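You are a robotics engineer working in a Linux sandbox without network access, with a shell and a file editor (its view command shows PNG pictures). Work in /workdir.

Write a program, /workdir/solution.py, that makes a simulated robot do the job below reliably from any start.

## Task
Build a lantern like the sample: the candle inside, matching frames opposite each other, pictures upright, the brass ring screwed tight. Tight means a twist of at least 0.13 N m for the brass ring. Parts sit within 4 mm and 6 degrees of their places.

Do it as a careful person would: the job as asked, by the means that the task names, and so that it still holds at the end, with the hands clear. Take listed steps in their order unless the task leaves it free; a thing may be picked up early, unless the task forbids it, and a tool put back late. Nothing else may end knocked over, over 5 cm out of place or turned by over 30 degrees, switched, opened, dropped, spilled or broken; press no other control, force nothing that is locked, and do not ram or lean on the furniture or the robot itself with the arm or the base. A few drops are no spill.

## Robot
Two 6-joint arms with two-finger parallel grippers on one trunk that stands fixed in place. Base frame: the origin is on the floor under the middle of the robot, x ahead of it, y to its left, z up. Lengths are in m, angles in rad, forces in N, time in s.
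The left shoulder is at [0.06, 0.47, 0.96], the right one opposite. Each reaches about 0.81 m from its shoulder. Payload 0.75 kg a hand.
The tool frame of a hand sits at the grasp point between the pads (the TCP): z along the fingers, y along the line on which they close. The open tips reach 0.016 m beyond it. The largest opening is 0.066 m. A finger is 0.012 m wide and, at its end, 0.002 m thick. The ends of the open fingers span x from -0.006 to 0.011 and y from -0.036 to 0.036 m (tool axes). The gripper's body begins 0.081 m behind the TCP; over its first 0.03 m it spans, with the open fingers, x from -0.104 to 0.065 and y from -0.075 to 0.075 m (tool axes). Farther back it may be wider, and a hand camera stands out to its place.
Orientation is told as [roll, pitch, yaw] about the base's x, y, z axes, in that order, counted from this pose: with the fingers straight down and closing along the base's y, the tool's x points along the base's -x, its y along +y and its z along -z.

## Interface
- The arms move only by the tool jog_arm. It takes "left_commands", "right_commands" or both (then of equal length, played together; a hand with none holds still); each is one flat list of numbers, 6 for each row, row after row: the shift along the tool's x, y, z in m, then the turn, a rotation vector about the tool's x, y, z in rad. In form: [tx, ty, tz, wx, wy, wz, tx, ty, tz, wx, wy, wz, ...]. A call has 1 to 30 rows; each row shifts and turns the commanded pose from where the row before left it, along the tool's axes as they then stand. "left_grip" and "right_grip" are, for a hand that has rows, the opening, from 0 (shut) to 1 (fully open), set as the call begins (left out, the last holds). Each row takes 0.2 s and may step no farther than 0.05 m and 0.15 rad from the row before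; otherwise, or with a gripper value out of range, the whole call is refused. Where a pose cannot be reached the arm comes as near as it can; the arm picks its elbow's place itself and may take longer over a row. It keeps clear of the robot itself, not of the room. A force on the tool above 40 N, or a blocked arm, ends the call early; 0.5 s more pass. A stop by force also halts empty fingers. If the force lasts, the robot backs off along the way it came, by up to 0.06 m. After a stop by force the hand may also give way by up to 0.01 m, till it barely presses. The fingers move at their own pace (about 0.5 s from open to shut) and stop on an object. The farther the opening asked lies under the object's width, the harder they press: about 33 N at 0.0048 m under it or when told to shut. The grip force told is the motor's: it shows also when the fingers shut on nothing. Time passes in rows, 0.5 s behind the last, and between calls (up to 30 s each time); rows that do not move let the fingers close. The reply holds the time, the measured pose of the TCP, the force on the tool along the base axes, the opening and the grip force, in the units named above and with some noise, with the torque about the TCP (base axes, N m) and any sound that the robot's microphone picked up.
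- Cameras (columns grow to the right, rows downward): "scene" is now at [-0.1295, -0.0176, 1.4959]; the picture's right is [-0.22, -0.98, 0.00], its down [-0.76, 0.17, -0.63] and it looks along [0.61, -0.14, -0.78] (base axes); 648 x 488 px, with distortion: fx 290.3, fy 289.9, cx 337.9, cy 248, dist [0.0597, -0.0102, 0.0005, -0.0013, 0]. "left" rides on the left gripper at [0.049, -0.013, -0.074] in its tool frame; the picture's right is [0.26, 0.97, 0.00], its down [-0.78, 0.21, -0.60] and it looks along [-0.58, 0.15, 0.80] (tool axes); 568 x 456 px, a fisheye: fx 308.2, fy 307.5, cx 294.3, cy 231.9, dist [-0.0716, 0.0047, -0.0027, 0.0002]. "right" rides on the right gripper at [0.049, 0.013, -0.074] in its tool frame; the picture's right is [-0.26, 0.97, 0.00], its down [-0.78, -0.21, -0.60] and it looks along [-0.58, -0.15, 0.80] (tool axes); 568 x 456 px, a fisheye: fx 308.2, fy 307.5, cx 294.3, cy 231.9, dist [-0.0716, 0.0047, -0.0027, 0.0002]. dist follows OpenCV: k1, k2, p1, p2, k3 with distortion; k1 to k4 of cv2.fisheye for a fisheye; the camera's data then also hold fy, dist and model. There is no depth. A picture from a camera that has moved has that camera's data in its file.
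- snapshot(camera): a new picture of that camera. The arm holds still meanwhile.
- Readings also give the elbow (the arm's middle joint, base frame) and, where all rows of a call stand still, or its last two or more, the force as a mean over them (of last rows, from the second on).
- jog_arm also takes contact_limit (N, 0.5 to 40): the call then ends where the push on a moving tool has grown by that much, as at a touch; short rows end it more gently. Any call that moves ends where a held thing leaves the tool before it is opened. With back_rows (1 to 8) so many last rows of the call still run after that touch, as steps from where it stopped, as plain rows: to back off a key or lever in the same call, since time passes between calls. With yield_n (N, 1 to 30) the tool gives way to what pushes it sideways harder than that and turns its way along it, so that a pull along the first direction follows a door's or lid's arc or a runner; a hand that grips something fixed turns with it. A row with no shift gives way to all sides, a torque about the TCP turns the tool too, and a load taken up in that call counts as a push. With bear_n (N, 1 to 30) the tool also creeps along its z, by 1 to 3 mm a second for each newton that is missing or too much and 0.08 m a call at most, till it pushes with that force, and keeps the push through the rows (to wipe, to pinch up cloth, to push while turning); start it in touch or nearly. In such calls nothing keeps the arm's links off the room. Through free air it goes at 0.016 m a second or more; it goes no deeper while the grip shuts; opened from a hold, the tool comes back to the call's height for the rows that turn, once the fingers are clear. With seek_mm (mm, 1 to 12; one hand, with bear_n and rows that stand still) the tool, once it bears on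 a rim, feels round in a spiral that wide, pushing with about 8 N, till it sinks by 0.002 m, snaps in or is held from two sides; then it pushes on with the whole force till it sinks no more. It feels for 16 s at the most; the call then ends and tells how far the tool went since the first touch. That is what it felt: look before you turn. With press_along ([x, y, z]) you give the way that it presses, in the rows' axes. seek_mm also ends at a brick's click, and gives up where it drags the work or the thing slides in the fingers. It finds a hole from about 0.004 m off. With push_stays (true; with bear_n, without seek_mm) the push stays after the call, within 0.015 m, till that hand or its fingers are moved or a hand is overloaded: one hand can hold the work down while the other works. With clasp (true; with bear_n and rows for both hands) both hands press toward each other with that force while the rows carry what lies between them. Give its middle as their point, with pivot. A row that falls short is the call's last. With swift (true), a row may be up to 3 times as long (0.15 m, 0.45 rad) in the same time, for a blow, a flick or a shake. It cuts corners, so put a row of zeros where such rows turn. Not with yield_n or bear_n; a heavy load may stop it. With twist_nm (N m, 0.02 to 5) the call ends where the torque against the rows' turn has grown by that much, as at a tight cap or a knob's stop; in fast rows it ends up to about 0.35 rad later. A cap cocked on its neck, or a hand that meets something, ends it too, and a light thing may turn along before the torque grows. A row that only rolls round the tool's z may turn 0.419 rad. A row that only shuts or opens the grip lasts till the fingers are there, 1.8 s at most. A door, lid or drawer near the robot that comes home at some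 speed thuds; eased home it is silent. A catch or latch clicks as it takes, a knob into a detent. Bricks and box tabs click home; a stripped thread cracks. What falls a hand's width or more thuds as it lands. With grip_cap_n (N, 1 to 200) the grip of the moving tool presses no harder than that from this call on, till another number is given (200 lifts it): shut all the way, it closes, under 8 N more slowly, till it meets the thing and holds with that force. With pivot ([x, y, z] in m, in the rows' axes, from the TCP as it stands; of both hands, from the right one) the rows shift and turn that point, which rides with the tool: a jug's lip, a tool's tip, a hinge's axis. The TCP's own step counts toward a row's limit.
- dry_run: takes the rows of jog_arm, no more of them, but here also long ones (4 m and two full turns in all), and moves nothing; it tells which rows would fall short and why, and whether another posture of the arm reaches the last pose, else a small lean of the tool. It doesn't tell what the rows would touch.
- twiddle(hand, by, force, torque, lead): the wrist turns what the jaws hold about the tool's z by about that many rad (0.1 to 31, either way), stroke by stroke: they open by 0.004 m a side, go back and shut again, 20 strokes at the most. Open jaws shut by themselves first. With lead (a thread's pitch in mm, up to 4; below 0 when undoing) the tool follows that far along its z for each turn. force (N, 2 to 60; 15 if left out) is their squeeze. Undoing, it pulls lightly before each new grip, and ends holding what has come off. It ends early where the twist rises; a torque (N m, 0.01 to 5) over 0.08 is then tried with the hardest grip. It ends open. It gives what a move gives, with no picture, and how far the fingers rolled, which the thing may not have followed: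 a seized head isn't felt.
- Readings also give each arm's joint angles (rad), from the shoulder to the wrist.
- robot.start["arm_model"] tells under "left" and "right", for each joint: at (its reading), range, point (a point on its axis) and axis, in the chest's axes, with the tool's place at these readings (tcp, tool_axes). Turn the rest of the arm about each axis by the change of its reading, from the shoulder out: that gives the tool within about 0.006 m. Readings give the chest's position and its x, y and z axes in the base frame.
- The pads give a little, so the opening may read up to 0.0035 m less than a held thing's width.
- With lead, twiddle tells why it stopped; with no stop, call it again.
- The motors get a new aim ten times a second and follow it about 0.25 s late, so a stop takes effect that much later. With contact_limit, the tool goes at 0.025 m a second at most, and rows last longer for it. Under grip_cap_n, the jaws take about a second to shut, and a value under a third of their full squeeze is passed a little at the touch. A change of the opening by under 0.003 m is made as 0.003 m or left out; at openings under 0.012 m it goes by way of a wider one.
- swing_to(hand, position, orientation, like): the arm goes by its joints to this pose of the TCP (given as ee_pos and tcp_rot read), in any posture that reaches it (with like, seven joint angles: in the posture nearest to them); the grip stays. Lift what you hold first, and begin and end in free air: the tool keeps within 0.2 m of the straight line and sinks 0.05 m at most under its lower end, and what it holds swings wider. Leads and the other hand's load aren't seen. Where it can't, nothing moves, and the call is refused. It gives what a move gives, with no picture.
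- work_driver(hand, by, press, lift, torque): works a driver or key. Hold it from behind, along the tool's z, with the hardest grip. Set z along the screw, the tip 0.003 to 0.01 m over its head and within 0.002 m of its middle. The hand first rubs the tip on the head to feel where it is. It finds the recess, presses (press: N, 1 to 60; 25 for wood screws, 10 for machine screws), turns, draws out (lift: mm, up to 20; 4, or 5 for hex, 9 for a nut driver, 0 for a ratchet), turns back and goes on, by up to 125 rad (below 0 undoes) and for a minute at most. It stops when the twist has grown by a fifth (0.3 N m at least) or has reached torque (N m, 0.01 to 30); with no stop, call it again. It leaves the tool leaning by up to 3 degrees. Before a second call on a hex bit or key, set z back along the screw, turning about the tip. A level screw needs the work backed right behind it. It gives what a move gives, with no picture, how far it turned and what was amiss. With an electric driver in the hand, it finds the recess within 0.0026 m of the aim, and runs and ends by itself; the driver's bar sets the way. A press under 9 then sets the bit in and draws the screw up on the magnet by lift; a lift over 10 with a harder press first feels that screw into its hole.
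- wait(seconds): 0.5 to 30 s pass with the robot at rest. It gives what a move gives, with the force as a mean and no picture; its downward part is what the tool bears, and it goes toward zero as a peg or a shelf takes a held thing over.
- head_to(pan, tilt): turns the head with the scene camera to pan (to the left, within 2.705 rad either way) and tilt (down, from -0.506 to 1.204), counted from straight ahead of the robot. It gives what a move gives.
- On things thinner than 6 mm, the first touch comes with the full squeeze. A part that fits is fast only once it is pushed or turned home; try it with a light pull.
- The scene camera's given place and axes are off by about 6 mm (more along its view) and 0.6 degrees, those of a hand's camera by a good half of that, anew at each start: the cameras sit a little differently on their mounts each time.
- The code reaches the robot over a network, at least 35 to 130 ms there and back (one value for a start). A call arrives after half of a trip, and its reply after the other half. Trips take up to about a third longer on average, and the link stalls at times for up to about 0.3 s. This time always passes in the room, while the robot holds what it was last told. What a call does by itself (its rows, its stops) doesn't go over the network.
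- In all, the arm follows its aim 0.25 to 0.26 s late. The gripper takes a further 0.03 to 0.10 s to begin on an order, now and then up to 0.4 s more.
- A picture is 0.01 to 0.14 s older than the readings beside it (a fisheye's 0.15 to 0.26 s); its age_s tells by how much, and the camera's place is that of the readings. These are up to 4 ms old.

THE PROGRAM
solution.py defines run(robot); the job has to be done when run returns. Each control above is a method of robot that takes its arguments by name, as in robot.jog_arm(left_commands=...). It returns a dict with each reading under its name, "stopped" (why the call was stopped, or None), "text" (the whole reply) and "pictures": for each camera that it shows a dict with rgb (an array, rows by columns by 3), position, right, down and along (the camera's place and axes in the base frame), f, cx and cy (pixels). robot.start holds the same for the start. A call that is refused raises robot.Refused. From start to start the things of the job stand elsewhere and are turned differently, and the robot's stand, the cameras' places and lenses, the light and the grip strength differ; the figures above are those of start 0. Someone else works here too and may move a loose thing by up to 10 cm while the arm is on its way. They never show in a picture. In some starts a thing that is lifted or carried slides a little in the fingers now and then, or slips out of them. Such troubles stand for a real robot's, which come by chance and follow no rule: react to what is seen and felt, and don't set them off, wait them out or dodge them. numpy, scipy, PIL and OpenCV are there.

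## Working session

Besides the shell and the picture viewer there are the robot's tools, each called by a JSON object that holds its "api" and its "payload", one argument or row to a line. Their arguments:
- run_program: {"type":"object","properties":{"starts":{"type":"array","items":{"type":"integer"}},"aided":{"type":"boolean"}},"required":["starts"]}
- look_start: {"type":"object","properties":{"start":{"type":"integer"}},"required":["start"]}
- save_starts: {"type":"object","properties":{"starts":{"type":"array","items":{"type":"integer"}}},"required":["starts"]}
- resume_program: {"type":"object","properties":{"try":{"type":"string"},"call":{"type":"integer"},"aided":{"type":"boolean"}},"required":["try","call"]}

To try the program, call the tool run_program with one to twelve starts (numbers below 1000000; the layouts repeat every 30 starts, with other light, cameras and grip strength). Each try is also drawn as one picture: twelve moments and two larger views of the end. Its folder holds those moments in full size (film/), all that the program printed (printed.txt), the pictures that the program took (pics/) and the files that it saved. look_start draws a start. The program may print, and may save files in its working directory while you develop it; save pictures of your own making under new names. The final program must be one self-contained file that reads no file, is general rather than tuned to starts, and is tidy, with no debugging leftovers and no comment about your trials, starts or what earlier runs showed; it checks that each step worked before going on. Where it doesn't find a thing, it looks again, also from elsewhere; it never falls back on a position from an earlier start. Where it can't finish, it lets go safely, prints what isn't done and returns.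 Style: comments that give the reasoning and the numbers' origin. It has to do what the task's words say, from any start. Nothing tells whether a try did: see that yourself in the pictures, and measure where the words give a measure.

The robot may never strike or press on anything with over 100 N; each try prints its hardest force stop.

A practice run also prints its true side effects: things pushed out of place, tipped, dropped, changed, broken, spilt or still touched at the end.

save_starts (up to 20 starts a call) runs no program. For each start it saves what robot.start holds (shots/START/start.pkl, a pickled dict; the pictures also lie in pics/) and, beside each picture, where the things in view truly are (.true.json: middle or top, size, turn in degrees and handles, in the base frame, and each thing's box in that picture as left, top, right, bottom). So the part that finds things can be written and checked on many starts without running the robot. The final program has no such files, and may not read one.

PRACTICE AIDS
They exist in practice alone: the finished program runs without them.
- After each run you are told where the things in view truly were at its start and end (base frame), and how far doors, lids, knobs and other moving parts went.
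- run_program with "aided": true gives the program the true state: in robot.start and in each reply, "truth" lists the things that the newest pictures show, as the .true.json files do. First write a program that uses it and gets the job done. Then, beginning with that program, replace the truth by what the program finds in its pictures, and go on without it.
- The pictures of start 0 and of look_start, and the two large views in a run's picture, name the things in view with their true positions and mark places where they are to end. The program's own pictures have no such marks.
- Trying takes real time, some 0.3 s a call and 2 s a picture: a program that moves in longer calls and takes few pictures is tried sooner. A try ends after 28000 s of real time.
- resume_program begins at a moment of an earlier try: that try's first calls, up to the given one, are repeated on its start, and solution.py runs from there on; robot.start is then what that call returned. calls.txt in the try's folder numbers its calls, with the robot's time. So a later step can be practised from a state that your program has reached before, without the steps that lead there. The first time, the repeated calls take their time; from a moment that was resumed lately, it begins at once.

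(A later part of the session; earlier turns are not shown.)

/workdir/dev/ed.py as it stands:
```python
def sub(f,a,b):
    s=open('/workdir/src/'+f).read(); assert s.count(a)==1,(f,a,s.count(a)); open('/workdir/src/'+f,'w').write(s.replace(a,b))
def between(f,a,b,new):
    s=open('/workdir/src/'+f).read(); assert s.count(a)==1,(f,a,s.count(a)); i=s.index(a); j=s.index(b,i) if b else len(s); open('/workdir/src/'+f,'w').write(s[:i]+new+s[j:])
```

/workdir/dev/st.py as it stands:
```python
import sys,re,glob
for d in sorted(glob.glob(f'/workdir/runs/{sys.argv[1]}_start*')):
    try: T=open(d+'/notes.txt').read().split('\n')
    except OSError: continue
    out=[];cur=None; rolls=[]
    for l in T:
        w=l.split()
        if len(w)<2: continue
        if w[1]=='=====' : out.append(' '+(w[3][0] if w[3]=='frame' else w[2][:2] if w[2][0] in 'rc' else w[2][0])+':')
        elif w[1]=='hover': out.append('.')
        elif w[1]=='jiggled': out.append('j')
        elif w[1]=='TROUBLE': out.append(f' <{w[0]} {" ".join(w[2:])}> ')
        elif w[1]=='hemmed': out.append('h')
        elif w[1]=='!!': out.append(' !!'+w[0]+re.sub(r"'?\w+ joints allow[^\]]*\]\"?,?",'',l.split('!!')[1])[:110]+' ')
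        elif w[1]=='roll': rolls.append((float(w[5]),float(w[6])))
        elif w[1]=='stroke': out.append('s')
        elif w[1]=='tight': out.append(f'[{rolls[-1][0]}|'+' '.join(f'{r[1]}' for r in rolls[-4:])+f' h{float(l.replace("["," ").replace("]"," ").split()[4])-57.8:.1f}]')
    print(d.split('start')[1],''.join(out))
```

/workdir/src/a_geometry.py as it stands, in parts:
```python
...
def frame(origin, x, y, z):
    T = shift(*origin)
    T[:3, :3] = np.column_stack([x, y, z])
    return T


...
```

{"api": "run_program", "payload": {
  "starts": [104,105,108,137,141,112,113,114,115,116,117,118]
}}

```text
start 104: the program ran to its end; ended at 1113 s after 765 calls; force stops 0; side effects: none; picture: runs/022_start104/film.png
truly, at the start (base frame, m): lantern base middle [0.479, 0.037, 0.763], turned 33.0 degrees; square post middle [0.385, 0.194, 0.815], turned -86.0 degrees; tree frame middle [0.379, 0.286, 0.814], turned -86.0 degrees; square post middle [0.437, 0.197, 0.815], turned -86.0 degrees; tree frame middle [0.431, 0.29, 0.814], turned -86.0 degrees; square post middle [0.489, 0.201, 0.815], turned -86.0 degrees; star frame middle [0.483, 0.293, 0.814], turned -86.0 degrees; square post middle [0.541, 0.204, 0.815], turned -86.0 degrees; star frame middle [0.535, 0.297, 0.814], turned -86.0 degrees; cream candle middle [0.439, -0.131, 0.786], turned -164.0 degrees; lantern roof middle [0.431, -0.249, 0.789], turned -90.0 degrees; brass ring middle [0.391, -0.124, 0.78], turned -90.0 degrees; slotted board middle [0.459, 0.257, 0.759], turned -86.0 degrees; masking tape scrap middle [0.593, 0.271, 0.752], turned -155.0 degrees; lantern parts tray middle [0.431, -0.209, 0.755], turned -90.0 degrees; masking tape strip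 middle [0.682, 0.413, 0.762], its own corners [[0.618, 0.441, 0.75], [0.745, 0.431, 0.751], [0.745, 0.431, 0.774], [0.618, 0.441, 0.773]], 17% lying open
truly, at the end (base frame, m): lantern base middle [0.407, 0.041, 0.763], turned -8.0 degrees; tree frame middle [0.4, -0.008, 0.821], turned -8.0 degrees; square post middle [0.351, -0.001, 0.822], turned 172.0 degrees; tree frame middle [0.414, 0.091, 0.821], turned -8.0 degrees; square post middle [0.464, 0.084, 0.822], turned -99.0 degrees; star frame middle [0.457, 0.034, 0.821], turned -98.0 degrees; square post middle [0.365, 0.097, 0.822], turned -98.0 degrees; star frame middle [0.358, 0.048, 0.821], turned -98.0 degrees; lantern roof middle [0.407, 0.041, 0.905], turned -8.0 degrees; brass ring middle [0.407, 0.041, 0.954], turned 69.0 degrees; sample lantern middle [0.469, -0.508, 0.877], turned -91.0 degrees; lantern parts tray middle [0.423, -0.216, 0.755], turned -93.0 degrees; slotted board middle [0.46, 0.257, 0.759], turned -86.0 degrees; masking tape scrap middle [0.576, -0.268, 0.751], turned 131.0 degrees; masking tape scrap middle [0.593, 0.271, 0.752], turned -155.0 degrees
truly, parts that move: bottom right frame tab turns from 0 (shut) to 100 (open) degrees: -0 at the start, -0 to -0 on the way, -0 at the end; lower right frame tab turns from 0 (shut) to 100 (open) degrees: -0 at the start, -0 to -0 on the way, -0 at the end; bottom left frame tab turns from 0 (shut) to 100 (open) degrees: 92 at the start, 92 to 92 on the way, 92 at the end; lower left frame tab turns from 0 (shut) to 100 (open) degrees: 92 at the start, 92 to 92 on the way, 92 at the end
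Trying again: the candle is not where it was.
The lantern is built.

start 105: the program ran to its end; ended at 1239 s after 792 calls; force stops 1, the hardest at 40 N; side effects: none; picture: runs/022_start105/film.png
truly, at the start (base frame, m): lantern base middle [0.332, 0.008, 0.763], turned 77.0 degrees; square post middle [0.256, 0.171, 0.815], turned -94.0 degrees; tree frame middle [0.262, 0.263, 0.814], turned -94.0 degrees; square post middle [0.308, 0.167, 0.815], turned -94.0 degrees; tree frame middle [0.314, 0.26, 0.814], turned -94.0 degrees; square post middle [0.36, 0.164, 0.815], turned -94.0 degrees; star frame middle [0.366, 0.256, 0.814], turned -94.0 degrees; square post middle [0.411, 0.16, 0.815], turned -94.0 degrees; star frame middle [0.418, 0.253, 0.814], turned -94.0 degrees; cream candle middle [0.371, -0.173, 0.786], turned -50.0 degrees; lantern roof middle [0.357, -0.286, 0.789], turned -88.0 degrees; brass ring middle [0.312, -0.163, 0.78], turned -88.0 degrees; slotted board middle [0.337, 0.223, 0.759], turned -94.0 degrees; masking tape scrap middle [0.493, 0.271, 0.752], turned -155.0 degrees; lantern parts tray middle [0.355, -0.246, 0.755], turned -88.0 degrees; masking tape scrap middle [0.476, -0.268, 0.751], turned 131.0 degrees
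truly, at the end (base frame, m): lantern base middle [0.268, 0.039, 0.763], turned 80.0 degrees; square post middle [0.309, -0.019, 0.822], turned -100.0 degrees; tree frame middle [0.259, -0.01, 0.821], turned -10.0 degrees; square post middle [0.21, -0.001, 0.822], turned -100.0 degrees; tree frame middle [0.277, 0.088, 0.821], turned -10.0 degrees; square post middle [0.327, 0.079, 0.822], turned 170.0 degrees; star frame middle [0.318, 0.03, 0.821], turned -100.0 degrees; square post middle [0.228, 0.097, 0.822], turned 170.0 degrees; star frame middle [0.348, 0.392, 0.807], turned -29.0 degrees; cream candle middle [0.268, 0.038, 0.794], turned -31.0 degrees; lantern roof middle [0.354, -0.282, 0.789], turned -98.0 degrees; brass ring middle [0.354, -0.282, 0.838], turned -28.0 degrees; sample lantern middle [0.366, -0.508, 0.877], turned -107.0 degrees; lantern parts tray middle [0.349, -0.243, 0.755], turned -88.0 degrees; slotted board middle [0.338, 0.223, 0.759], turned -94.0 degrees; masking tape scrap middle [0.476, -0.268, 0.751], turned 131.0 degrees
truly, parts that move: bottom left frame tab turns from 0 (shut) to 100 (open) degrees: 92 at the start, 92 to 92 on the way, 92 at the end; bottom right frame tab turns from 0 (shut) to 100 (open) degrees: -0 at the start, -0 to -0 on the way, -0 at the end; lower right frame tab turns from 0 (shut) to 100 (open) degrees: -0 at the start, -0 to -0 on the way, -0 at the end; lower left frame tab turns from 0 (shut) to 100 (open) degrees: 92 at the start, 92 to 92 on the way, 92 at the end
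Trying again: the right arm was stopped on its way.
Trying again: the base is not where it was.
Trying again: the base is not where it was.
Trying again: the base is not where it was.
Trying again: the base is not where it was.
Trying again: the base is not where it was.
Giving up: the base is not where it was. Not in place: 1 roof, 1 green frame

start 108: the program ran to its end; ended at 1486 s after 934 calls; force stops 0; side effects: none; picture: runs/022_start108/film.png
truly, at the start (base frame, m): lantern base middle [0.345, 0.052, 0.763], turned 164.0 degrees; square post middle [0.283, 0.215, 0.815], turned -86.0 degrees; tree frame middle [0.276, 0.308, 0.814], turned -86.0 degrees; square post middle [0.334, 0.219, 0.815], turned -86.0 degrees; tree frame middle [0.328, 0.311, 0.814], turned -86.0 degrees; square post middle [0.386, 0.222, 0.815], turned -86.0 degrees; star frame middle [0.38, 0.315, 0.814], turned -86.0 degrees; square post middle [0.438, 0.226, 0.815], turned -86.0 degrees; star frame middle [0.432, 0.318, 0.814], turned -86.0 degrees; cream candle middle [0.317, -0.123, 0.786], turned -91.0 degrees; lantern roof middle [0.331, -0.259, 0.789], turned -87.0 degrees; brass ring middle [0.247, -0.137, 0.766], turned -49.0 degrees; masking tape scrap middle [0.493, 0.321, 0.752], turned -155.0 degrees; lantern parts tray middle [0.329, -0.219, 0.755], turned -87.0 degrees; slotted board middle [0.356, 0.278, 0.759], turned -86.0 degrees; masking tape strip middle [0.582, 0.463, 0.762], its own corners [[0.518, 0.492, 0.75], [0.645, 0.482, 0.751], [0.645, 0.482, 0.774], [0.518, 0.492, 0.773]], 17% lying open
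truly, at the end (base frame, m): lantern base middle [0.276, 0.039, 0.763], turned 169.0 degrees; square post middle [0.317, -0.02, 0.822], turned -101.0 degrees; tree frame middle [0.267, -0.011, 0.821], turned -11.0 degrees; square post middle [0.218, -0.001, 0.822], turned -101.0 degrees; tree frame middle [0.285, 0.088, 0.821], turned -10.0 degrees; square post middle [0.335, 0.079, 0.822], turned -100.0 degrees; star frame middle [0.326, 0.03, 0.821], turned -101.0 degrees; square post middle [0.236, 0.097, 0.822], turned 170.0 degrees; star frame middle [0.347, 0.448, 0.807], turned -30.0 degrees; cream candle middle [0.277, 0.038, 0.794], turned -71.0 degrees; lantern roof middle [0.358, -0.267, 0.789], turned -106.0 degrees; brass ring middle [0.358, -0.267, 0.838], turned -39.0 degrees; sample lantern middle [0.373, -0.47, 0.877], turned -81.0 degrees; slotted board middle [0.356, 0.278, 0.759], turned -86.0 degrees; lantern parts tray middle [0.348, -0.229, 0.755], turned -96.0 degrees; masking tape scrap middle [0.493, 0.321, 0.752], turned -155.0 degrees
truly, parts that move: upper left frame tab turns from 0 (shut) to 100 (open) degrees: -0 at the start, -0 to -0 on the way, -0 at the end; bottom left frame tab turns from 0 (shut) to 100 (open) degrees: 92 at the start, 92 to 92 on the way, 92 at the end; bottom right frame tab turns from 0 (shut) to 100 (open) degrees: -0 at the start, -0 to -0 on the way, -0 at the end
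Trying again: the candle is not where it was.
Trying again: the ring is not where it was.
Trying again: the base is not where it was.
Trying again: the base is not where it was.
Trying again: the base is not where it was.
Trying again: the base is not where it was.
Trying again: the base is not where it was.
Giving up: the base is not where it was. Not in place: 1 roof, 1 green frame

start 137: the program ran to its end; ended at 1196 s after 804 calls; force stops 0; side effects: none; picture: runs/022_start137/film.png
truly, at the start (base frame, m): lantern base middle [0.343, -0.103, 0.763], turned 107.0 degrees; square post middle [0.272, 0.085, 0.815], turned -81.0 degrees; tree frame middle [0.257, 0.177, 0.814], turned -81.0 degrees; square post middle [0.323, 0.093, 0.815], turned -81.0 degrees; tree frame middle [0.309, 0.185, 0.814], turned -81.0 degrees; square post middle [0.375, 0.101, 0.815], turned -81.0 degrees; star frame middle [0.36, 0.193, 0.814], turned -81.0 degrees; square post middle [0.426, 0.109, 0.815], turned -81.0 degrees; star frame middle [0.412, 0.201, 0.814], turned -81.0 degrees; cream candle middle [0.383, -0.277, 0.786], turned -87.0 degrees; lantern roof middle [0.349, -0.404, 0.789], turned -87.0 degrees; brass ring middle [0.321, -0.26, 0.766], turned -163.0 degrees; slotted board middle [0.34, 0.154, 0.759], turned -81.0 degrees; lantern parts tray middle [0.347, -0.364, 0.755], turned -87.0 degrees; masking tape scrap middle [0.493, 0.171, 0.752], turned -155.0 degrees; masking tape scrap middle [0.476, -0.368, 0.751], turned 131.0 degrees
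truly, at the end (base frame, m): lantern base middle [0.264, -0.034, 0.763], turned 80.0 degrees; square post middle [0.305, -0.091, 0.822], turned -99.0 degrees; tree frame middle [0.256, -0.084, 0.821], turned -9.0 degrees; square post middle [0.206, -0.075, 0.822], turned -99.0 degrees; tree frame middle [0.272, 0.016, 0.821], turned -10.0 degrees; square post middle [0.322, 0.007, 0.822], turned -100.0 degrees; star frame middle [0.313, -0.042, 0.821], turned -100.0 degrees; square post middle [0.223, 0.023, 0.822], turned -100.0 degrees; star frame middle [0.315, 0.322, 0.807], turned -28.0 degrees; cream candle middle [0.264, -0.033, 0.794], turned -52.0 degrees; lantern roof middle [0.35, -0.403, 0.789], turned -97.0 degrees; brass ring middle [0.35, -0.403, 0.838], turned -31.0 degrees; lantern parts tray middle [0.343, -0.365, 0.755], turned -88.0 degrees; slotted board middle [0.34, 0.154, 0.759], turned -81.0 degrees; masking tape scrap middle [0.476, -0.368, 0.751], turned 131.0 degrees; sample lantern middle [0.393, -0.629, 0.877], turned -88.0 degrees
truly, parts that move: lower left frame tab turns from 0 (shut) to 100 (open) degrees: 92 at the start, 92 to 92 on the way, 92 at the end; bottom right frame tab turns from 0 (shut) to 100 (open) degrees: -0 at the start, -0 to -0 on the way, -0 at the end; lower right frame tab turns from 0 (shut) to 100 (open) degrees: -0 at the start, -0 to -0 on the way, -0 at the end; bottom left frame tab turns from 0 (shut) to 100 (open) degrees: 92 at the start, 92 to 92 on the way, 92 at the end; upper left frame tab turns from 0 (shut) to 100 (open) degrees: -0 at the start, -0 to -0 on the way, -0 at the end
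Trying again: the jaws have missed the ring.
Trying again: the base is not where it was.
Trying again: the base is not where it was.
Trying again: the base is not where it was.
Trying again: the base is not where it was.
Trying again: the base is not where it was.
Giving up: the base is not where it was. Not in place: 1 roof, 1 green frame

start 141: the program ran to its end; ended at 1217 s after 814 calls; force stops 0; side effects: none; picture: runs/022_start141/film.png
truly, at the start (base frame, m): lantern base middle [0.348, -0.087, 0.763], turned -15.0 degrees; square post middle [0.266, 0.058, 0.815], turned -83.0 degrees; tree frame middle [0.254, 0.151, 0.814], turned -83.0 degrees; square post middle [0.318, 0.065, 0.815], turned -83.0 degrees; tree frame middle [0.306, 0.157, 0.814], turned -83.0 degrees; square post middle [0.369, 0.072, 0.815], turned -83.0 degrees; star frame middle [0.357, 0.164, 0.814], turned -83.0 degrees; square post middle [0.421, 0.078, 0.815], turned -83.0 degrees; star frame middle [0.409, 0.17, 0.814], turned -83.0 degrees; cream candle middle [0.408, -0.284, 0.786], turned -5.0 degrees; lantern roof middle [0.335, -0.384, 0.789], turned -97.0 degrees; brass ring middle [0.311, -0.255, 0.78], turned -97.0 degrees; slotted board middle [0.336, 0.126, 0.759], turned -83.0 degrees; masking tape scrap middle [0.493, 0.171, 0.752], turned -155.0 degrees; lantern parts tray middle [0.34, -0.345, 0.755], turned -97.0 degrees; masking tape scrap middle [0.476, -0.368, 0.751], turned 131.0 degrees
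truly, at the end (base frame, m): lantern base middle [0.258, -0.068, 0.763], turned -10.0 degrees; square post middle [0.299, -0.126, 0.822], turned -100.0 degrees; tree frame middle [0.249, -0.117, 0.821], turned 170.0 degrees; square post middle [0.2, -0.108, 0.822], turned -100.0 degrees; tree frame middle [0.267, -0.018, 0.821], turned -10.0 degrees; square post middle [0.316, -0.027, 0.822], turned -100.0 degrees; star frame middle [0.307, -0.077, 0.821], turned -100.0 degrees; square post middle [0.218, -0.01, 0.822], turned -100.0 degrees; star frame middle [0.317, 0.289, 0.807], turned -29.0 degrees; cream candle middle [0.258, -0.068, 0.794], turned 31.0 degrees; lantern roof middle [0.328, -0.375, 0.789], turned -101.0 degrees; brass ring middle [0.328, -0.375, 0.838], turned -26.0 degrees; lantern parts tray middle [0.335, -0.34, 0.755], turned -98.0 degrees; masking tape scrap middle [0.476, -0.368, 0.751], turned 131.0 degrees; slotted board middle [0.336, 0.126, 0.759], turned -83.0 degrees; sample lantern middle [0.389, -0.629, 0.877], turned -88.0 degrees
truly, parts that move: lower left frame tab turns from 0 (shut) to 100 (open) degrees: 92 at the start, 92 to 92 on the way, 92 at the end; bottom right frame tab turns from 0 (shut) to 100 (open) degrees: -0 at the start, -0 to -0 on the way, -0 at the end; bottom left frame tab turns from 0 (shut) to 100 (open) degrees: 92 at the start, 92 to 92 on the way, 92 at the end; lower right frame tab turns from 0 (shut) to 100 (open) degrees: -0 at the start, -0 to -0 on the way, -0 at the end
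Trying again: the base is not where it was.
Trying again: the base is not where it was.
Trying again: the base is not where it was.
Trying again: the base is not where it was.
Trying again: the base is not where it was.
Trying again: the base is not where it was.
Giving up: the base is not where it was. Not in place: 1 roof, 1 green frame

start 112: the program ran to its end; ended at 1189 s after 799 calls; force stops 0; side effects: none; picture: runs/022_start112/film.png
truly, at the start (base frame, m): lantern base middle [0.468, -0.008, 0.763], turned -86.0 degrees; square post middle [0.416, 0.144, 0.815], turned -88.0 degrees; tree frame middle [0.413, 0.237, 0.814], turned -88.0 degrees; square post middle [0.468, 0.146, 0.815], turned -88.0 degrees; tree frame middle [0.465, 0.239, 0.814], turned -88.0 degrees; square post middle [0.52, 0.147, 0.815], turned -88.0 degrees; star frame middle [0.517, 0.24, 0.814], turned -88.0 degrees; square post middle [0.572, 0.149, 0.815], turned -88.0 degrees; star frame middle [0.569, 0.242, 0.814], turned -88.0 degrees; cream candle middle [0.529, -0.167, 0.786], turned -89.0 degrees; lantern roof middle [0.492, -0.293, 0.789], turned -89.0 degrees; brass ring middle [0.415, -0.177, 0.764], turned -165.0 degrees; slotted board middle [0.492, 0.205, 0.759], turned -88.0 degrees; lantern parts tray middle [0.491, -0.253, 0.755], turned -89.0 degrees; masking tape scrap middle [0.643, 0.271, 0.752], turned -155.0 degrees; masking tape scrap middle [0.626, -0.268, 0.751], turned 131.0 degrees
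truly, at the end (base frame, m): lantern base middle [0.424, 0.019, 0.763], turned -99.0 degrees; tree frame middle [0.417, -0.03, 0.821], turned -9.0 degrees; square post middle [0.367, -0.023, 0.822], turned 171.0 degrees; tree frame middle [0.433, 0.068, 0.821], turned -9.0 degrees; square post middle [0.481, 0.061, 0.822], turned -99.0 degrees; star frame middle [0.474, 0.011, 0.821], turned -99.0 degrees; square post middle [0.383, 0.077, 0.822], turned -99.0 degrees; star frame middle [0.375, 0.026, 0.821], turned -99.0 degrees; cream candle middle [0.424, 0.019, 0.794], turned -68.0 degrees; lantern roof middle [0.425, 0.02, 0.905], turned -9.0 degrees; brass ring middle [0.425, 0.02, 0.954], turned -111.0 degrees; sample lantern middle [0.473, -0.488, 0.877], turned -75.0 degrees; lantern parts tray middle [0.485, -0.269, 0.755], turned -92.0 degrees; slotted board middle [0.492, 0.204, 0.759], turned -88.0 degrees
truly, parts that move: bottom right frame tab turns from 0 (shut) to 100 (open) degrees: -0 at the start, -0 to -0 on the way, -0 at the end; bottom left frame tab turns from 0 (shut) to 100 (open) degrees: 92 at the start, 92 to 92 on the way, 92 at the end; lower right frame tab turns from 0 (shut) to 100 (open) degrees: -0 at the start, -0 to -0 on the way, -0 at the end; lower left frame tab turns from 0 (shut) to 100 (open) degrees: 92 at the start, 92 to 92 on the way, 92 at the end
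Trying again: the candle does not sit in its place.
The lantern is built.

start 113: the program ran to its end; ended at 929 s after 617 calls; force stops 0; side effects: none; picture: runs/022_start113/film.png
truly, at the start (base frame, m): lantern base middle [0.33, 0.023, 0.763], turned 170.0 degrees; square post middle [0.257, 0.254, 0.815], turned -92.0 degrees; tree frame middle [0.26, 0.347, 0.814], turned -92.0 degrees; square post middle [0.309, 0.252, 0.815], turned -92.0 degrees; tree frame middle [0.312, 0.345, 0.814], turned -92.0 degrees; square post middle [0.361, 0.25, 0.815], turned -92.0 degrees; star frame middle [0.364, 0.343, 0.814], turned -92.0 degrees; square post middle [0.413, 0.248, 0.815], turned -92.0 degrees; star frame middle [0.416, 0.341, 0.814], turned -92.0 degrees; cream candle middle [0.376, -0.12, 0.786], turned -88.0 degrees; lantern roof middle [0.341, -0.246, 0.789], turned -88.0 degrees; brass ring middle [0.296, -0.123, 0.78], turned -88.0 degrees; slotted board middle [0.337, 0.309, 0.759], turned -92.0 degrees; lantern parts tray middle [0.339, -0.206, 0.755], turned -88.0 degrees; masking tape scrap middle [0.493, 0.321, 0.752], turned -155.0 degrees; masking tape scrap middle [0.476, -0.218, 0.751], turned 131.0 degrees
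truly, at the end (base frame, m): lantern base middle [0.269, 0.049, 0.763], turned 171.0 degrees; square post middle [0.31, -0.009, 0.822], turned 171.0 degrees; tree frame middle [0.26, 0.347, 0.814], turned -92.0 degrees; square post middle [0.211, 0.007, 0.822], turned 171.0 degrees; tree frame middle [0.312, 0.345, 0.814], turned -92.0 degrees; square post middle [0.326, 0.09, 0.822], turned -99.0 degrees; star frame middle [0.346, 0.477, 0.807], turned -29.0 degrees; square post middle [0.227, 0.107, 0.822], turned 171.0 degrees; star frame middle [0.416, 0.341, 0.814], turned -92.0 degrees; cream candle middle [0.268, 0.05, 0.794], turned -68.0 degrees; lantern roof middle [0.347, -0.252, 0.789], turned -98.0 degrees; brass ring middle [0.347, -0.252, 0.838], turned -28.0 degrees; sample lantern middle [0.311, -0.446, 0.877], turned -75.0 degrees; slotted board middle [0.337, 0.309, 0.759], turned -92.0 degrees; lantern parts tray middle [0.338, -0.211, 0.755], turned -89.0 degrees; masking tape scrap middle [0.493, 0.321, 0.752], turned -155.0 degrees
truly, parts that move: lower left frame tab turns from 0 (shut) to 100 (open) degrees: 92 at the start, 92 to 92 on the way, 92 at the end; bottom right frame tab turns from 0 (shut) to 100 (open) degrees: -0 at the start, -0 to -0 on the way, -0 at the end; bottom left frame tab turns from 0 (shut) to 100 (open) degrees: 92 at the start, 92 to 92 on the way, 92 at the end
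Trying again: the base is not where it was.
Trying again: the base is not where it was.
Trying again: the base is not where it was.
Trying again: the base is not where it was.
Trying again: the base is not where it was.
Giving up: the base is not where it was. Not in place: 1 roof, 2 white frame, 2 green frame

start 114: the program ran to its end; ended at 1114 s after 757 calls; force stops 0; side effects: none; picture: runs/022_start114/film.png
truly, at the start (base frame, m): lantern base middle [0.396, 0.025, 0.763], turned -23.0 degrees; square post middle [0.323, 0.195, 0.815], turned -97.0 degrees; tree frame middle [0.335, 0.287, 0.814], turned -97.0 degrees; square post middle [0.375, 0.188, 0.815], turned -97.0 degrees; tree frame middle [0.386, 0.28, 0.814], turned -97.0 degrees; square post middle [0.426, 0.181, 0.815], turned -97.0 degrees; star frame middle [0.438, 0.274, 0.814], turned -97.0 degrees; square post middle [0.478, 0.175, 0.815], turned -97.0 degrees; star frame middle [0.49, 0.267, 0.814], turned -97.0 degrees; cream candle middle [0.453, -0.144, 0.786], turned -98.0 degrees; lantern roof middle [0.397, -0.263, 0.789], turned -98.0 degrees; brass ring middle [0.374, -0.134, 0.78], turned -98.0 degrees; slotted board middle [0.408, 0.242, 0.759], turned -97.0 degrees; masking tape scrap middle [0.543, 0.271, 0.752], turned -155.0 degrees; lantern parts tray middle [0.402, -0.223, 0.755], turned -98.0 degrees; masking tape strip middle [0.632, 0.413, 0.762], its own corners [[0.568, 0.442, 0.75], [0.695, 0.432, 0.751], [0.695, 0.432, 0.774], [0.568, 0.442, 0.773]], 17% lying open
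truly, at the end (base frame, m): lantern base middle [0.333, 0.034, 0.763], turned -11.0 degrees; tree frame middle [0.324, -0.015, 0.821], turned -11.0 degrees; square post middle [0.274, -0.005, 0.822], turned 169.0 degrees; tree frame middle [0.343, 0.083, 0.821], turned -12.0 degrees; square post middle [0.393, 0.073, 0.822], turned -100.0 degrees; star frame middle [0.383, 0.025, 0.821], turned -101.0 degrees; square post middle [0.294, 0.093, 0.822], turned 169.0 degrees; star frame middle [0.284, 0.044, 0.821], turned -101.0 degrees; cream candle middle [0.333, 0.034, 0.794], turned -78.0 degrees; lantern roof middle [0.333, 0.035, 0.905], turned -12.0 degrees; brass ring middle [0.333, 0.035, 0.954], turned 71.0 degrees; sample lantern middle [0.383, -0.499, 0.877], turned -73.0 degrees; slotted board middle [0.408, 0.242, 0.759], turned -97.0 degrees; lantern parts tray middle [0.398, -0.224, 0.755], turned -98.0 degrees; masking tape scrap middle [0.526, -0.268, 0.751], turned 131.0 degrees; masking tape scrap middle [0.543, 0.271, 0.752], turned -155.0 degrees
truly, parts that move: bottom left frame tab turns from 0 (shut) to 100 (open) degrees: 92 at the start, 92 to 92 on the way, 92 at the end; bottom right frame tab turns from 0 (shut) to 100 (open) degrees: -0 at the start, -0 to -0 on the way, -0 at the end; lower right frame tab turns from 0 (shut) to 100 (open) degrees: -0 at the start, -0 to -0 on the way, -0 at the end; lower left frame tab turns from 0 (shut) to 100 (open) degrees: 92 at the start, 92 to 92 on the way, 92 at the end
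The lantern is built.

start 115: the program ran to its end; ended at 932 s after 631 calls; force stops 0; side effects: none; picture: runs/022_start115/film.png
truly, at the start (base frame, m): lantern base middle [0.311, 0.023, 0.763], turned -167.0 degrees; square post middle [0.273, 0.175, 0.815], turned -88.0 degrees; tree frame middle [0.269, 0.268, 0.814], turned -88.0 degrees; square post middle [0.325, 0.177, 0.815], turned -88.0 degrees; tree frame middle [0.321, 0.27, 0.814], turned -88.0 degrees; square post middle [0.377, 0.179, 0.815], turned -88.0 degrees; star frame middle [0.373, 0.272, 0.814], turned -88.0 degrees; square post middle [0.429, 0.181, 0.815], turned -88.0 degrees; star frame middle [0.425, 0.274, 0.814], turned -88.0 degrees; cream candle middle [0.383, -0.145, 0.786], turned -90.0 degrees; lantern roof middle [0.344, -0.27, 0.789], turned -90.0 degrees; brass ring middle [0.303, -0.145, 0.78], turned -90.0 degrees; lantern parts tray middle [0.344, -0.23, 0.755], turned -90.0 degrees; masking tape scrap middle [0.476, -0.268, 0.751], turned 131.0 degrees; slotted board middle [0.349, 0.236, 0.759], turned -88.0 degrees; craft spatula middle [0.676, -0.094, 0.77], turned 26.0 degrees
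truly, at the end (base frame, m): lantern base middle [0.286, 0.037, 0.763], turned 171.0 degrees; square post middle [0.328, -0.02, 0.822], turned -99.0 degrees; tree frame middle [0.269, 0.268, 0.814], turned -88.0 degrees; square post middle [0.229, -0.004, 0.822], turned -100.0 degrees; tree frame middle [0.321, 0.27, 0.814], turned -88.0 degrees; square post middle [0.344, 0.078, 0.822], turned -9.0 degrees; star frame middle [0.373, 0.277, 0.819], turned -88.0 degrees; square post middle [0.245, 0.095, 0.822], turned 170.0 degrees; star frame middle [0.425, 0.274, 0.814], turned -88.0 degrees; cream candle middle [0.286, 0.038, 0.794], turned -69.0 degrees; lantern roof middle [0.341, -0.271, 0.789], turned -95.0 degrees; brass ring middle [0.341, -0.271, 0.838], turned -24.0 degrees; sample lantern middle [0.339, -0.513, 0.877], turned -104.0 degrees; slotted board middle [0.349, 0.236, 0.759], turned -88.0 degrees; lantern parts tray middle [0.337, -0.229, 0.755], turned -90.0 degrees; masking tape scrap middle [0.476, -0.268, 0.751], turned 131.0 degrees
truly, parts that move: bottom left frame tab turns from 0 (shut) to 100 (open) degrees: 92 at the start, 92 to 92 on the way, 92 at the end; bottom right frame tab turns from 0 (shut) to 100 (open) degrees: -0 at the start, -0 to -0 on the way, -0 at the end; lower right frame tab turns from 0 (shut) to 100 (open) degrees: -0 at the start, -0 to -0 on the way, -0 at the end; lower left frame tab turns from 0 (shut) to 100 (open) degrees: 92 at the start, 92 to 92 on the way, 92 at the end
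Trying again: the left arm was stopped on its way.
Trying again: the green frame is not to be seen.
Trying again: the green frame is not to be seen.
Trying again: the green frame is not to be seen.
Trying again: the green frame is not to be seen.
Giving up: the green frame is not to be seen. Not in place: 1 roof, 2 white frame, 2 green frame

start 116: the program ran to its end; ended at 1091 s after 715 calls; force stops 0; side effects: none; picture: runs/022_start116/film.png
truly, at the start (base frame, m): lantern base middle [0.374, -0.011, 0.763], turned 32.0 degrees; square post middle [0.273, 0.173, 0.815], turned -86.0 degrees; tree frame middle [0.267, 0.266, 0.814], turned -86.0 degrees; square post middle [0.325, 0.177, 0.815], turned -86.0 degrees; tree frame middle [0.319, 0.269, 0.814], turned -86.0 degrees; square post middle [0.377, 0.18, 0.815], turned -86.0 degrees; star frame middle [0.371, 0.273, 0.814], turned -86.0 degrees; square post middle [0.429, 0.183, 0.815], turned -86.0 degrees; star frame middle [0.423, 0.276, 0.814], turned -86.0 degrees; cream candle middle [0.35, -0.17, 0.786], turned 109.0 degrees; lantern roof middle [0.333, -0.31, 0.789], turned -88.0 degrees; brass ring middle [0.289, -0.187, 0.78], turned -88.0 degrees; lantern parts tray middle [0.332, -0.27, 0.755], turned -88.0 degrees; slotted board middle [0.347, 0.236, 0.759], turned -86.0 degrees; masking tape scrap middle [0.476, -0.268, 0.751], turned 131.0 degrees; masking tape scrap middle [0.493, 0.271, 0.752], turned -155.0 degrees
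truly, at the end (base frame, m): lantern base middle [0.279, 0.039, 0.763], turned -8.0 degrees; square post middle [0.321, -0.017, 0.822], turned -98.0 degrees; tree frame middle [0.267, 0.266, 0.814], turned -86.0 degrees; square post middle [0.222, -0.003, 0.822], turned -99.0 degrees; tree frame middle [0.286, 0.089, 0.821], turned -8.0 degrees; square post middle [0.335, 0.081, 0.822], turned -98.0 degrees; star frame middle [0.328, 0.032, 0.821], turned -98.0 degrees; square post middle [0.237, 0.095, 0.822], turned 172.0 degrees; star frame middle [0.423, 0.276, 0.814], turned -86.0 degrees; cream candle middle [0.278, 0.039, 0.794], turned 131.0 degrees; lantern roof middle [0.347, -0.321, 0.789], turned -92.0 degrees; brass ring middle [0.347, -0.321, 0.838], turned -25.0 degrees; sample lantern middle [0.375, -0.527, 0.877], turned -68.0 degrees; lantern parts tray middle [0.328, -0.275, 0.755], turned -89.0 degrees; slotted board middle [0.348, 0.236, 0.759], turned -86.0 degrees; masking tape scrap middle [0.476, -0.268, 0.751], turned 131.0 degrees
truly, parts that move: bottom right frame tab turns from 0 (shut) to 100 (open) degrees: -0 at the start, -0 to -0 on the way, -0 at the end; lower right frame tab turns from 0 (shut) to 100 (open) degrees: -0 at the start, -0 to -0 on the way, -0 at the end; bottom left frame tab turns from 0 (shut) to 100 (open) degrees: 92 at the start, 92 to 92 on the way, 92 at the end; lower left frame tab turns from 0 (shut) to 100 (open) degrees: 92 at the start, 92 to 92 on the way, 92 at the end
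Trying again: the left arm was stopped on its way.
Trying again: the white frame is not to be seen.
Trying again: the white frame is not to be seen.
Trying again: the white frame is not to be seen.
Trying again: the white frame is not to be seen.
Giving up: the white frame is not to be seen. Not in place: 1 roof, 2 white frame, 1 green frame

start 117: the program ran to its end; ended at 1076 s after 753 calls; force stops 0; side effects: none; picture: runs/022_start117/film.png
truly, at the start (base frame, m): lantern base middle [0.534, -0.004, 0.763], turned 160.0 degrees; square post middle [0.419, 0.149, 0.815], turned -90.0 degrees; tree frame middle [0.419, 0.242, 0.814], turned -90.0 degrees; square post middle [0.471, 0.149, 0.815], turned -90.0 degrees; tree frame middle [0.471, 0.242, 0.814], turned -90.0 degrees; square post middle [0.523, 0.149, 0.815], turned -90.0 degrees; star frame middle [0.523, 0.242, 0.814], turned -90.0 degrees; square post middle [0.575, 0.148, 0.815], turned -90.0 degrees; star frame middle [0.575, 0.241, 0.814], turned -90.0 degrees; cream candle middle [0.564, -0.198, 0.786], turned -179.0 degrees; lantern roof middle [0.491, -0.324, 0.789], turned -96.0 degrees; brass ring middle [0.465, -0.196, 0.78], turned -96.0 degrees; lantern parts tray middle [0.496, -0.285, 0.755], turned -96.0 degrees; masking tape scrap middle [0.626, -0.318, 0.751], turned 131.0 degrees; slotted board middle [0.497, 0.207, 0.759], turned -90.0 degrees
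truly, at the end (base frame, m): lantern base middle [0.431, 0.024, 0.763], turned 170.0 degrees; tree frame middle [0.422, -0.026, 0.821], turned -10.0 degrees; square post middle [0.374, -0.017, 0.822], turned 170.0 degrees; tree frame middle [0.44, 0.073, 0.821], turned -10.0 degrees; square post middle [0.489, 0.064, 0.822], turned -100.0 degrees; star frame middle [0.48, 0.015, 0.821], turned -100.0 degrees; square post middle [0.391, 0.082, 0.822], turned -100.0 degrees; star frame middle [0.382, 0.033, 0.821], turned -100.0 degrees; cream candle middle [0.431, 0.023, 0.794], turned -159.0 degrees; lantern roof middle [0.43, 0.025, 0.905], turned -10.0 degrees; brass ring middle [0.43, 0.025, 0.954], turned 75.0 degrees; lantern parts tray middle [0.489, -0.291, 0.755], turned -98.0 degrees; slotted board middle [0.497, 0.207, 0.759], turned -90.0 degrees; sample lantern middle [0.519, -0.567, 0.877], turned -82.0 degrees
truly, parts that move: lower right frame tab turns from 0 (shut) to 100 (open) degrees: -0 at the start, -0 to -0 on the way, -0 at the end; bottom right frame tab turns from 0 (shut) to 100 (open) degrees: -0 at the start, -0 to -0 on the way, -0 at the end; bottom left frame tab turns from 0 (shut) to 100 (open) degrees: 92 at the start, 92 to 92 on the way, 92 at the end; lower left frame tab turns from 0 (shut) to 100 (open) degrees: 92 at the start, 92 to 92 on the way, 92 at the end; upper left frame tab turns from 0 (shut) to 100 (open) degrees: -0 at the start, -0 to -0 on the way, -0 at the end
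The lantern is built.

start 118: the program ran to its end; ended at 1286 s after 853 calls; force stops 0; side effects: none; picture: runs/022_start118/film.png
truly, at the start (base frame, m): lantern base middle [0.345, 0.009, 0.763], turned 154.0 degrees; square post middle [0.259, 0.2, 0.815], turned -98.0 degrees; tree frame middle [0.272, 0.292, 0.814], turned -98.0 degrees; square post middle [0.31, 0.192, 0.815], turned -98.0 degrees; tree frame middle [0.324, 0.284, 0.814], turned -98.0 degrees; square post middle [0.362, 0.184, 0.815], turned -98.0 degrees; star frame middle [0.375, 0.276, 0.814], turned -98.0 degrees; square post middle [0.413, 0.177, 0.815], turned -98.0 degrees; star frame middle [0.427, 0.269, 0.814], turned -98.0 degrees; cream candle middle [0.379, -0.157, 0.786], turned 80.0 degrees; lantern roof middle [0.363, -0.297, 0.789], turned -86.0 degrees; brass ring middle [0.264, -0.125, 0.759], turned -93.0 degrees; lantern parts tray middle [0.361, -0.257, 0.755], turned -86.0 degrees; slotted board middle [0.344, 0.245, 0.759], turned -98.0 degrees; masking tape scrap middle [0.476, -0.268, 0.751], turned 131.0 degrees; masking tape scrap middle [0.493, 0.271, 0.752], turned -155.0 degrees
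truly, at the end (base frame, m): lantern base middle [0.264, 0.038, 0.763], turned 170.0 degrees; square post middle [0.305, -0.02, 0.822], turned 171.0 degrees; tree frame middle [0.255, -0.012, 0.821], turned -9.0 degrees; square post middle [0.206, -0.003, 0.822], turned 171.0 degrees; tree frame middle [0.272, 0.087, 0.821], turned -9.0 degrees; square post middle [0.321, 0.078, 0.822], turned 171.0 degrees; star frame middle [0.313, 0.029, 0.821], turned -100.0 degrees; square post middle [0.222, 0.095, 0.822], turned 171.0 degrees; star frame middle [0.214, 0.045, 0.821], turned -99.0 degrees; cream candle middle [0.264, 0.037, 0.794], turned 101.0 degrees; lantern roof middle [0.263, 0.039, 0.905], turned -9.0 degrees; brass ring middle [0.263, 0.039, 0.954], turned 60.0 degrees; sample lantern middle [0.358, -0.508, 0.877], turned -109.0 degrees; slotted board middle [0.344, 0.245, 0.759], turned -98.0 degrees; lantern parts tray middle [0.381, -0.26, 0.755], turned -89.0 degrees; masking tape scrap middle [0.476, -0.268, 0.75], turned 131.0 degrees
truly, parts that move: bottom left frame tab turns from 0 (shut) to 100 (open) degrees: 92 at the start, 92 to 92 on the way, 92 at the end; bottom right frame tab turns from 0 (shut) to 100 (open) degrees: -0 at the start, -0 to -0 on the way, -0 at the end; lower right frame tab turns from 0 (shut) to 100 (open) degrees: -0 at the start, -0 to -0 on the way, -0 at the end
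Trying again: the white frame does not sit in its place.
The lantern is built.
```

```bash
cd /workdir
python3 dev/st.py 022 | sed 's/<\[[0-9]*\] the base is not where it was>/B/g; s/ *\[-\?0[^]]*\]//' | cut -c1-330; for s in 115 116; do grep -B4 -A3 -m1 '!!' runs/022_start$s/notes.txt | cut -c1-330; done; grep -h 'TROUBLE the base' runs/022_start{105,113,137}/notes.txt | awk '{printf $1" "}'
```

```text
104  ca: <[90] the candle is not where it was>  ca:..ssssssss p:. p:. p:. p:. f:. f:. f:. f:.j. ro:.
105  ca:..sssssss !![347] jog_arm [" 'stops so far: 1, the hardest at 40 N', 'stopped in row 1 (right hand): the force on the tool pass  <[349] the right arm was stopped on its way> ss p:. p:. p:. p:. f:.j.j.j f:. f:. f: B  B  B  B  B 
108  ca: <[88] the candle is not where it was>  ca:. ri: ri:.ssssssss <[449] the ring is not where it was> s p:. p:.j. p:. p:. f:. f:.j f:.j. f: B  B  B  B  B 
112  ca:. <[118] the candle does not sit in its place>  ri:.ssssssss p:. p:.j p:. p:. f:. f:.jj. f:. f:.j ro:hhhh.
113  ca:..ssssssss p:. p:. p:. p:. f: B  B  B  B  B 
114  ca:..ssssssss p:.jj. p:. p:.j p:. f:. f:. f:. f:.j ro:.
115  ca:.jj.ssssssss p:.j p:. p:. p:. f: !![539] jog_arm [" 'stopped in row 5 (left hand): the held thing left the tool; the commanded pose is now the measure  <[539] the left arm was stopped on its way>  <[564] the green frame is not to be seen>  <[586] the green frame is not to be seen>  <[608] the green frame is not to be see
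116  ca:..ssssssss p:.j p:. p:. p:. f:.j.j. f:. !![630] jog_arm [" 'stopped in row 4 (left hand): the held thing left the tool; the commanded pose is now the measure  <[631] the left arm was stopped on its way>  <[654] the white frame is not to be seen>  <[673] the white frame is not to be seen>  <[692] the white frame is not to
117 h ca:..ssssssss p:. p:. p:. p:. f:.j. f:.j f:. f:. ro:.
118  ca:. ri: ri:.ssssssss p:. p:. p:. p:. f:. f:.j f:.jj <[712] the white frame does not sit in its place>  f:h. f:. ro:.
137  ca:. ri:.sssss <[341] the jaws have missed the ring> sss p:. p:. p:. p:. f:.j. f:. f:. f: B  B  B  B  B 
141  B  ca:..ssssssss p:. p:. p:.j. p:. f:.j.j.j.j f:. f:. f: B  B  B  B  B 
[533] match green frame 0.73 [ 0.09  0.15  0.    0.5  -1.18  0.1 ]
[536] take miss [ 1.22 -0.07  0.55  1.03  1.8  -0.55]
[537] width 0.011 24.8
[538] lifted [-0.38  0.47 -1.55] [-0.2  1.  -4.2]
[539]   !! jog_arm ["left joints allow a turn about the tool's z of: [2.094, -4.014]", 'stopped in row 5 (left hand): the held thing left the tool; the commanded pose is now the measured one']
[539] no way left [0.38 0.27 0.97] [-0.57  0.09  1.77 -0.    1.28  0.97] 39:load-green frame -> [0.33 0.03 1.02] [-1.02  0.62  0.8   0.    1.72  1.42] 20:load-post
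[539]     ['39:load-green frame', '39:load-green frame', '32:load-white frame', '32:load-white frame', '22:load-post', '20:load-post', '20:load-post', '20:load-post']
[539]     ['39:load-green frame', '39:load-green frame', '53:load-green frame', '52:load-board', '50:load-board', '55:load-board', '68:load-board', '68:load-post', '71:load-post', '52:load-post', '20:load-post']
[624] sight 0.65 [ 0.13  0.34  0.15 -0.53  0.54 -0.59] 0.79 [ 0.17 -0.02 -0.14 -2.82 -2.67  1.44] [np.float64(0.79), np.float64(0.79)]
[627] hover 0 [ 0.16  0.13  3.3  -1.59  0.72 -1.52]
[628] try [-0.11  0.78 -3.97  1.84  3.29  0.54]
[629] try [ 0.42  0.07 -8.61 -1.46  0.88  0.29]
[630]   !! jog_arm ["left joints allow a turn about the tool's z of: [4.014, -1.92]", 'stopped in row 4 (left hand): the held thing left the tool; the commanded pose is now the measured one']
[631] TROUBLE the left arm was stopped on its way
[639] match white frame 0.33 [246.21  22.5  898.61]
[642] match white frame 0.4 [287.8  104.2  897.79]
[714] [731] [748] [765] [782] [539] [556] [573] [590] [607] [726] [743] [760] [777] [794] 
```

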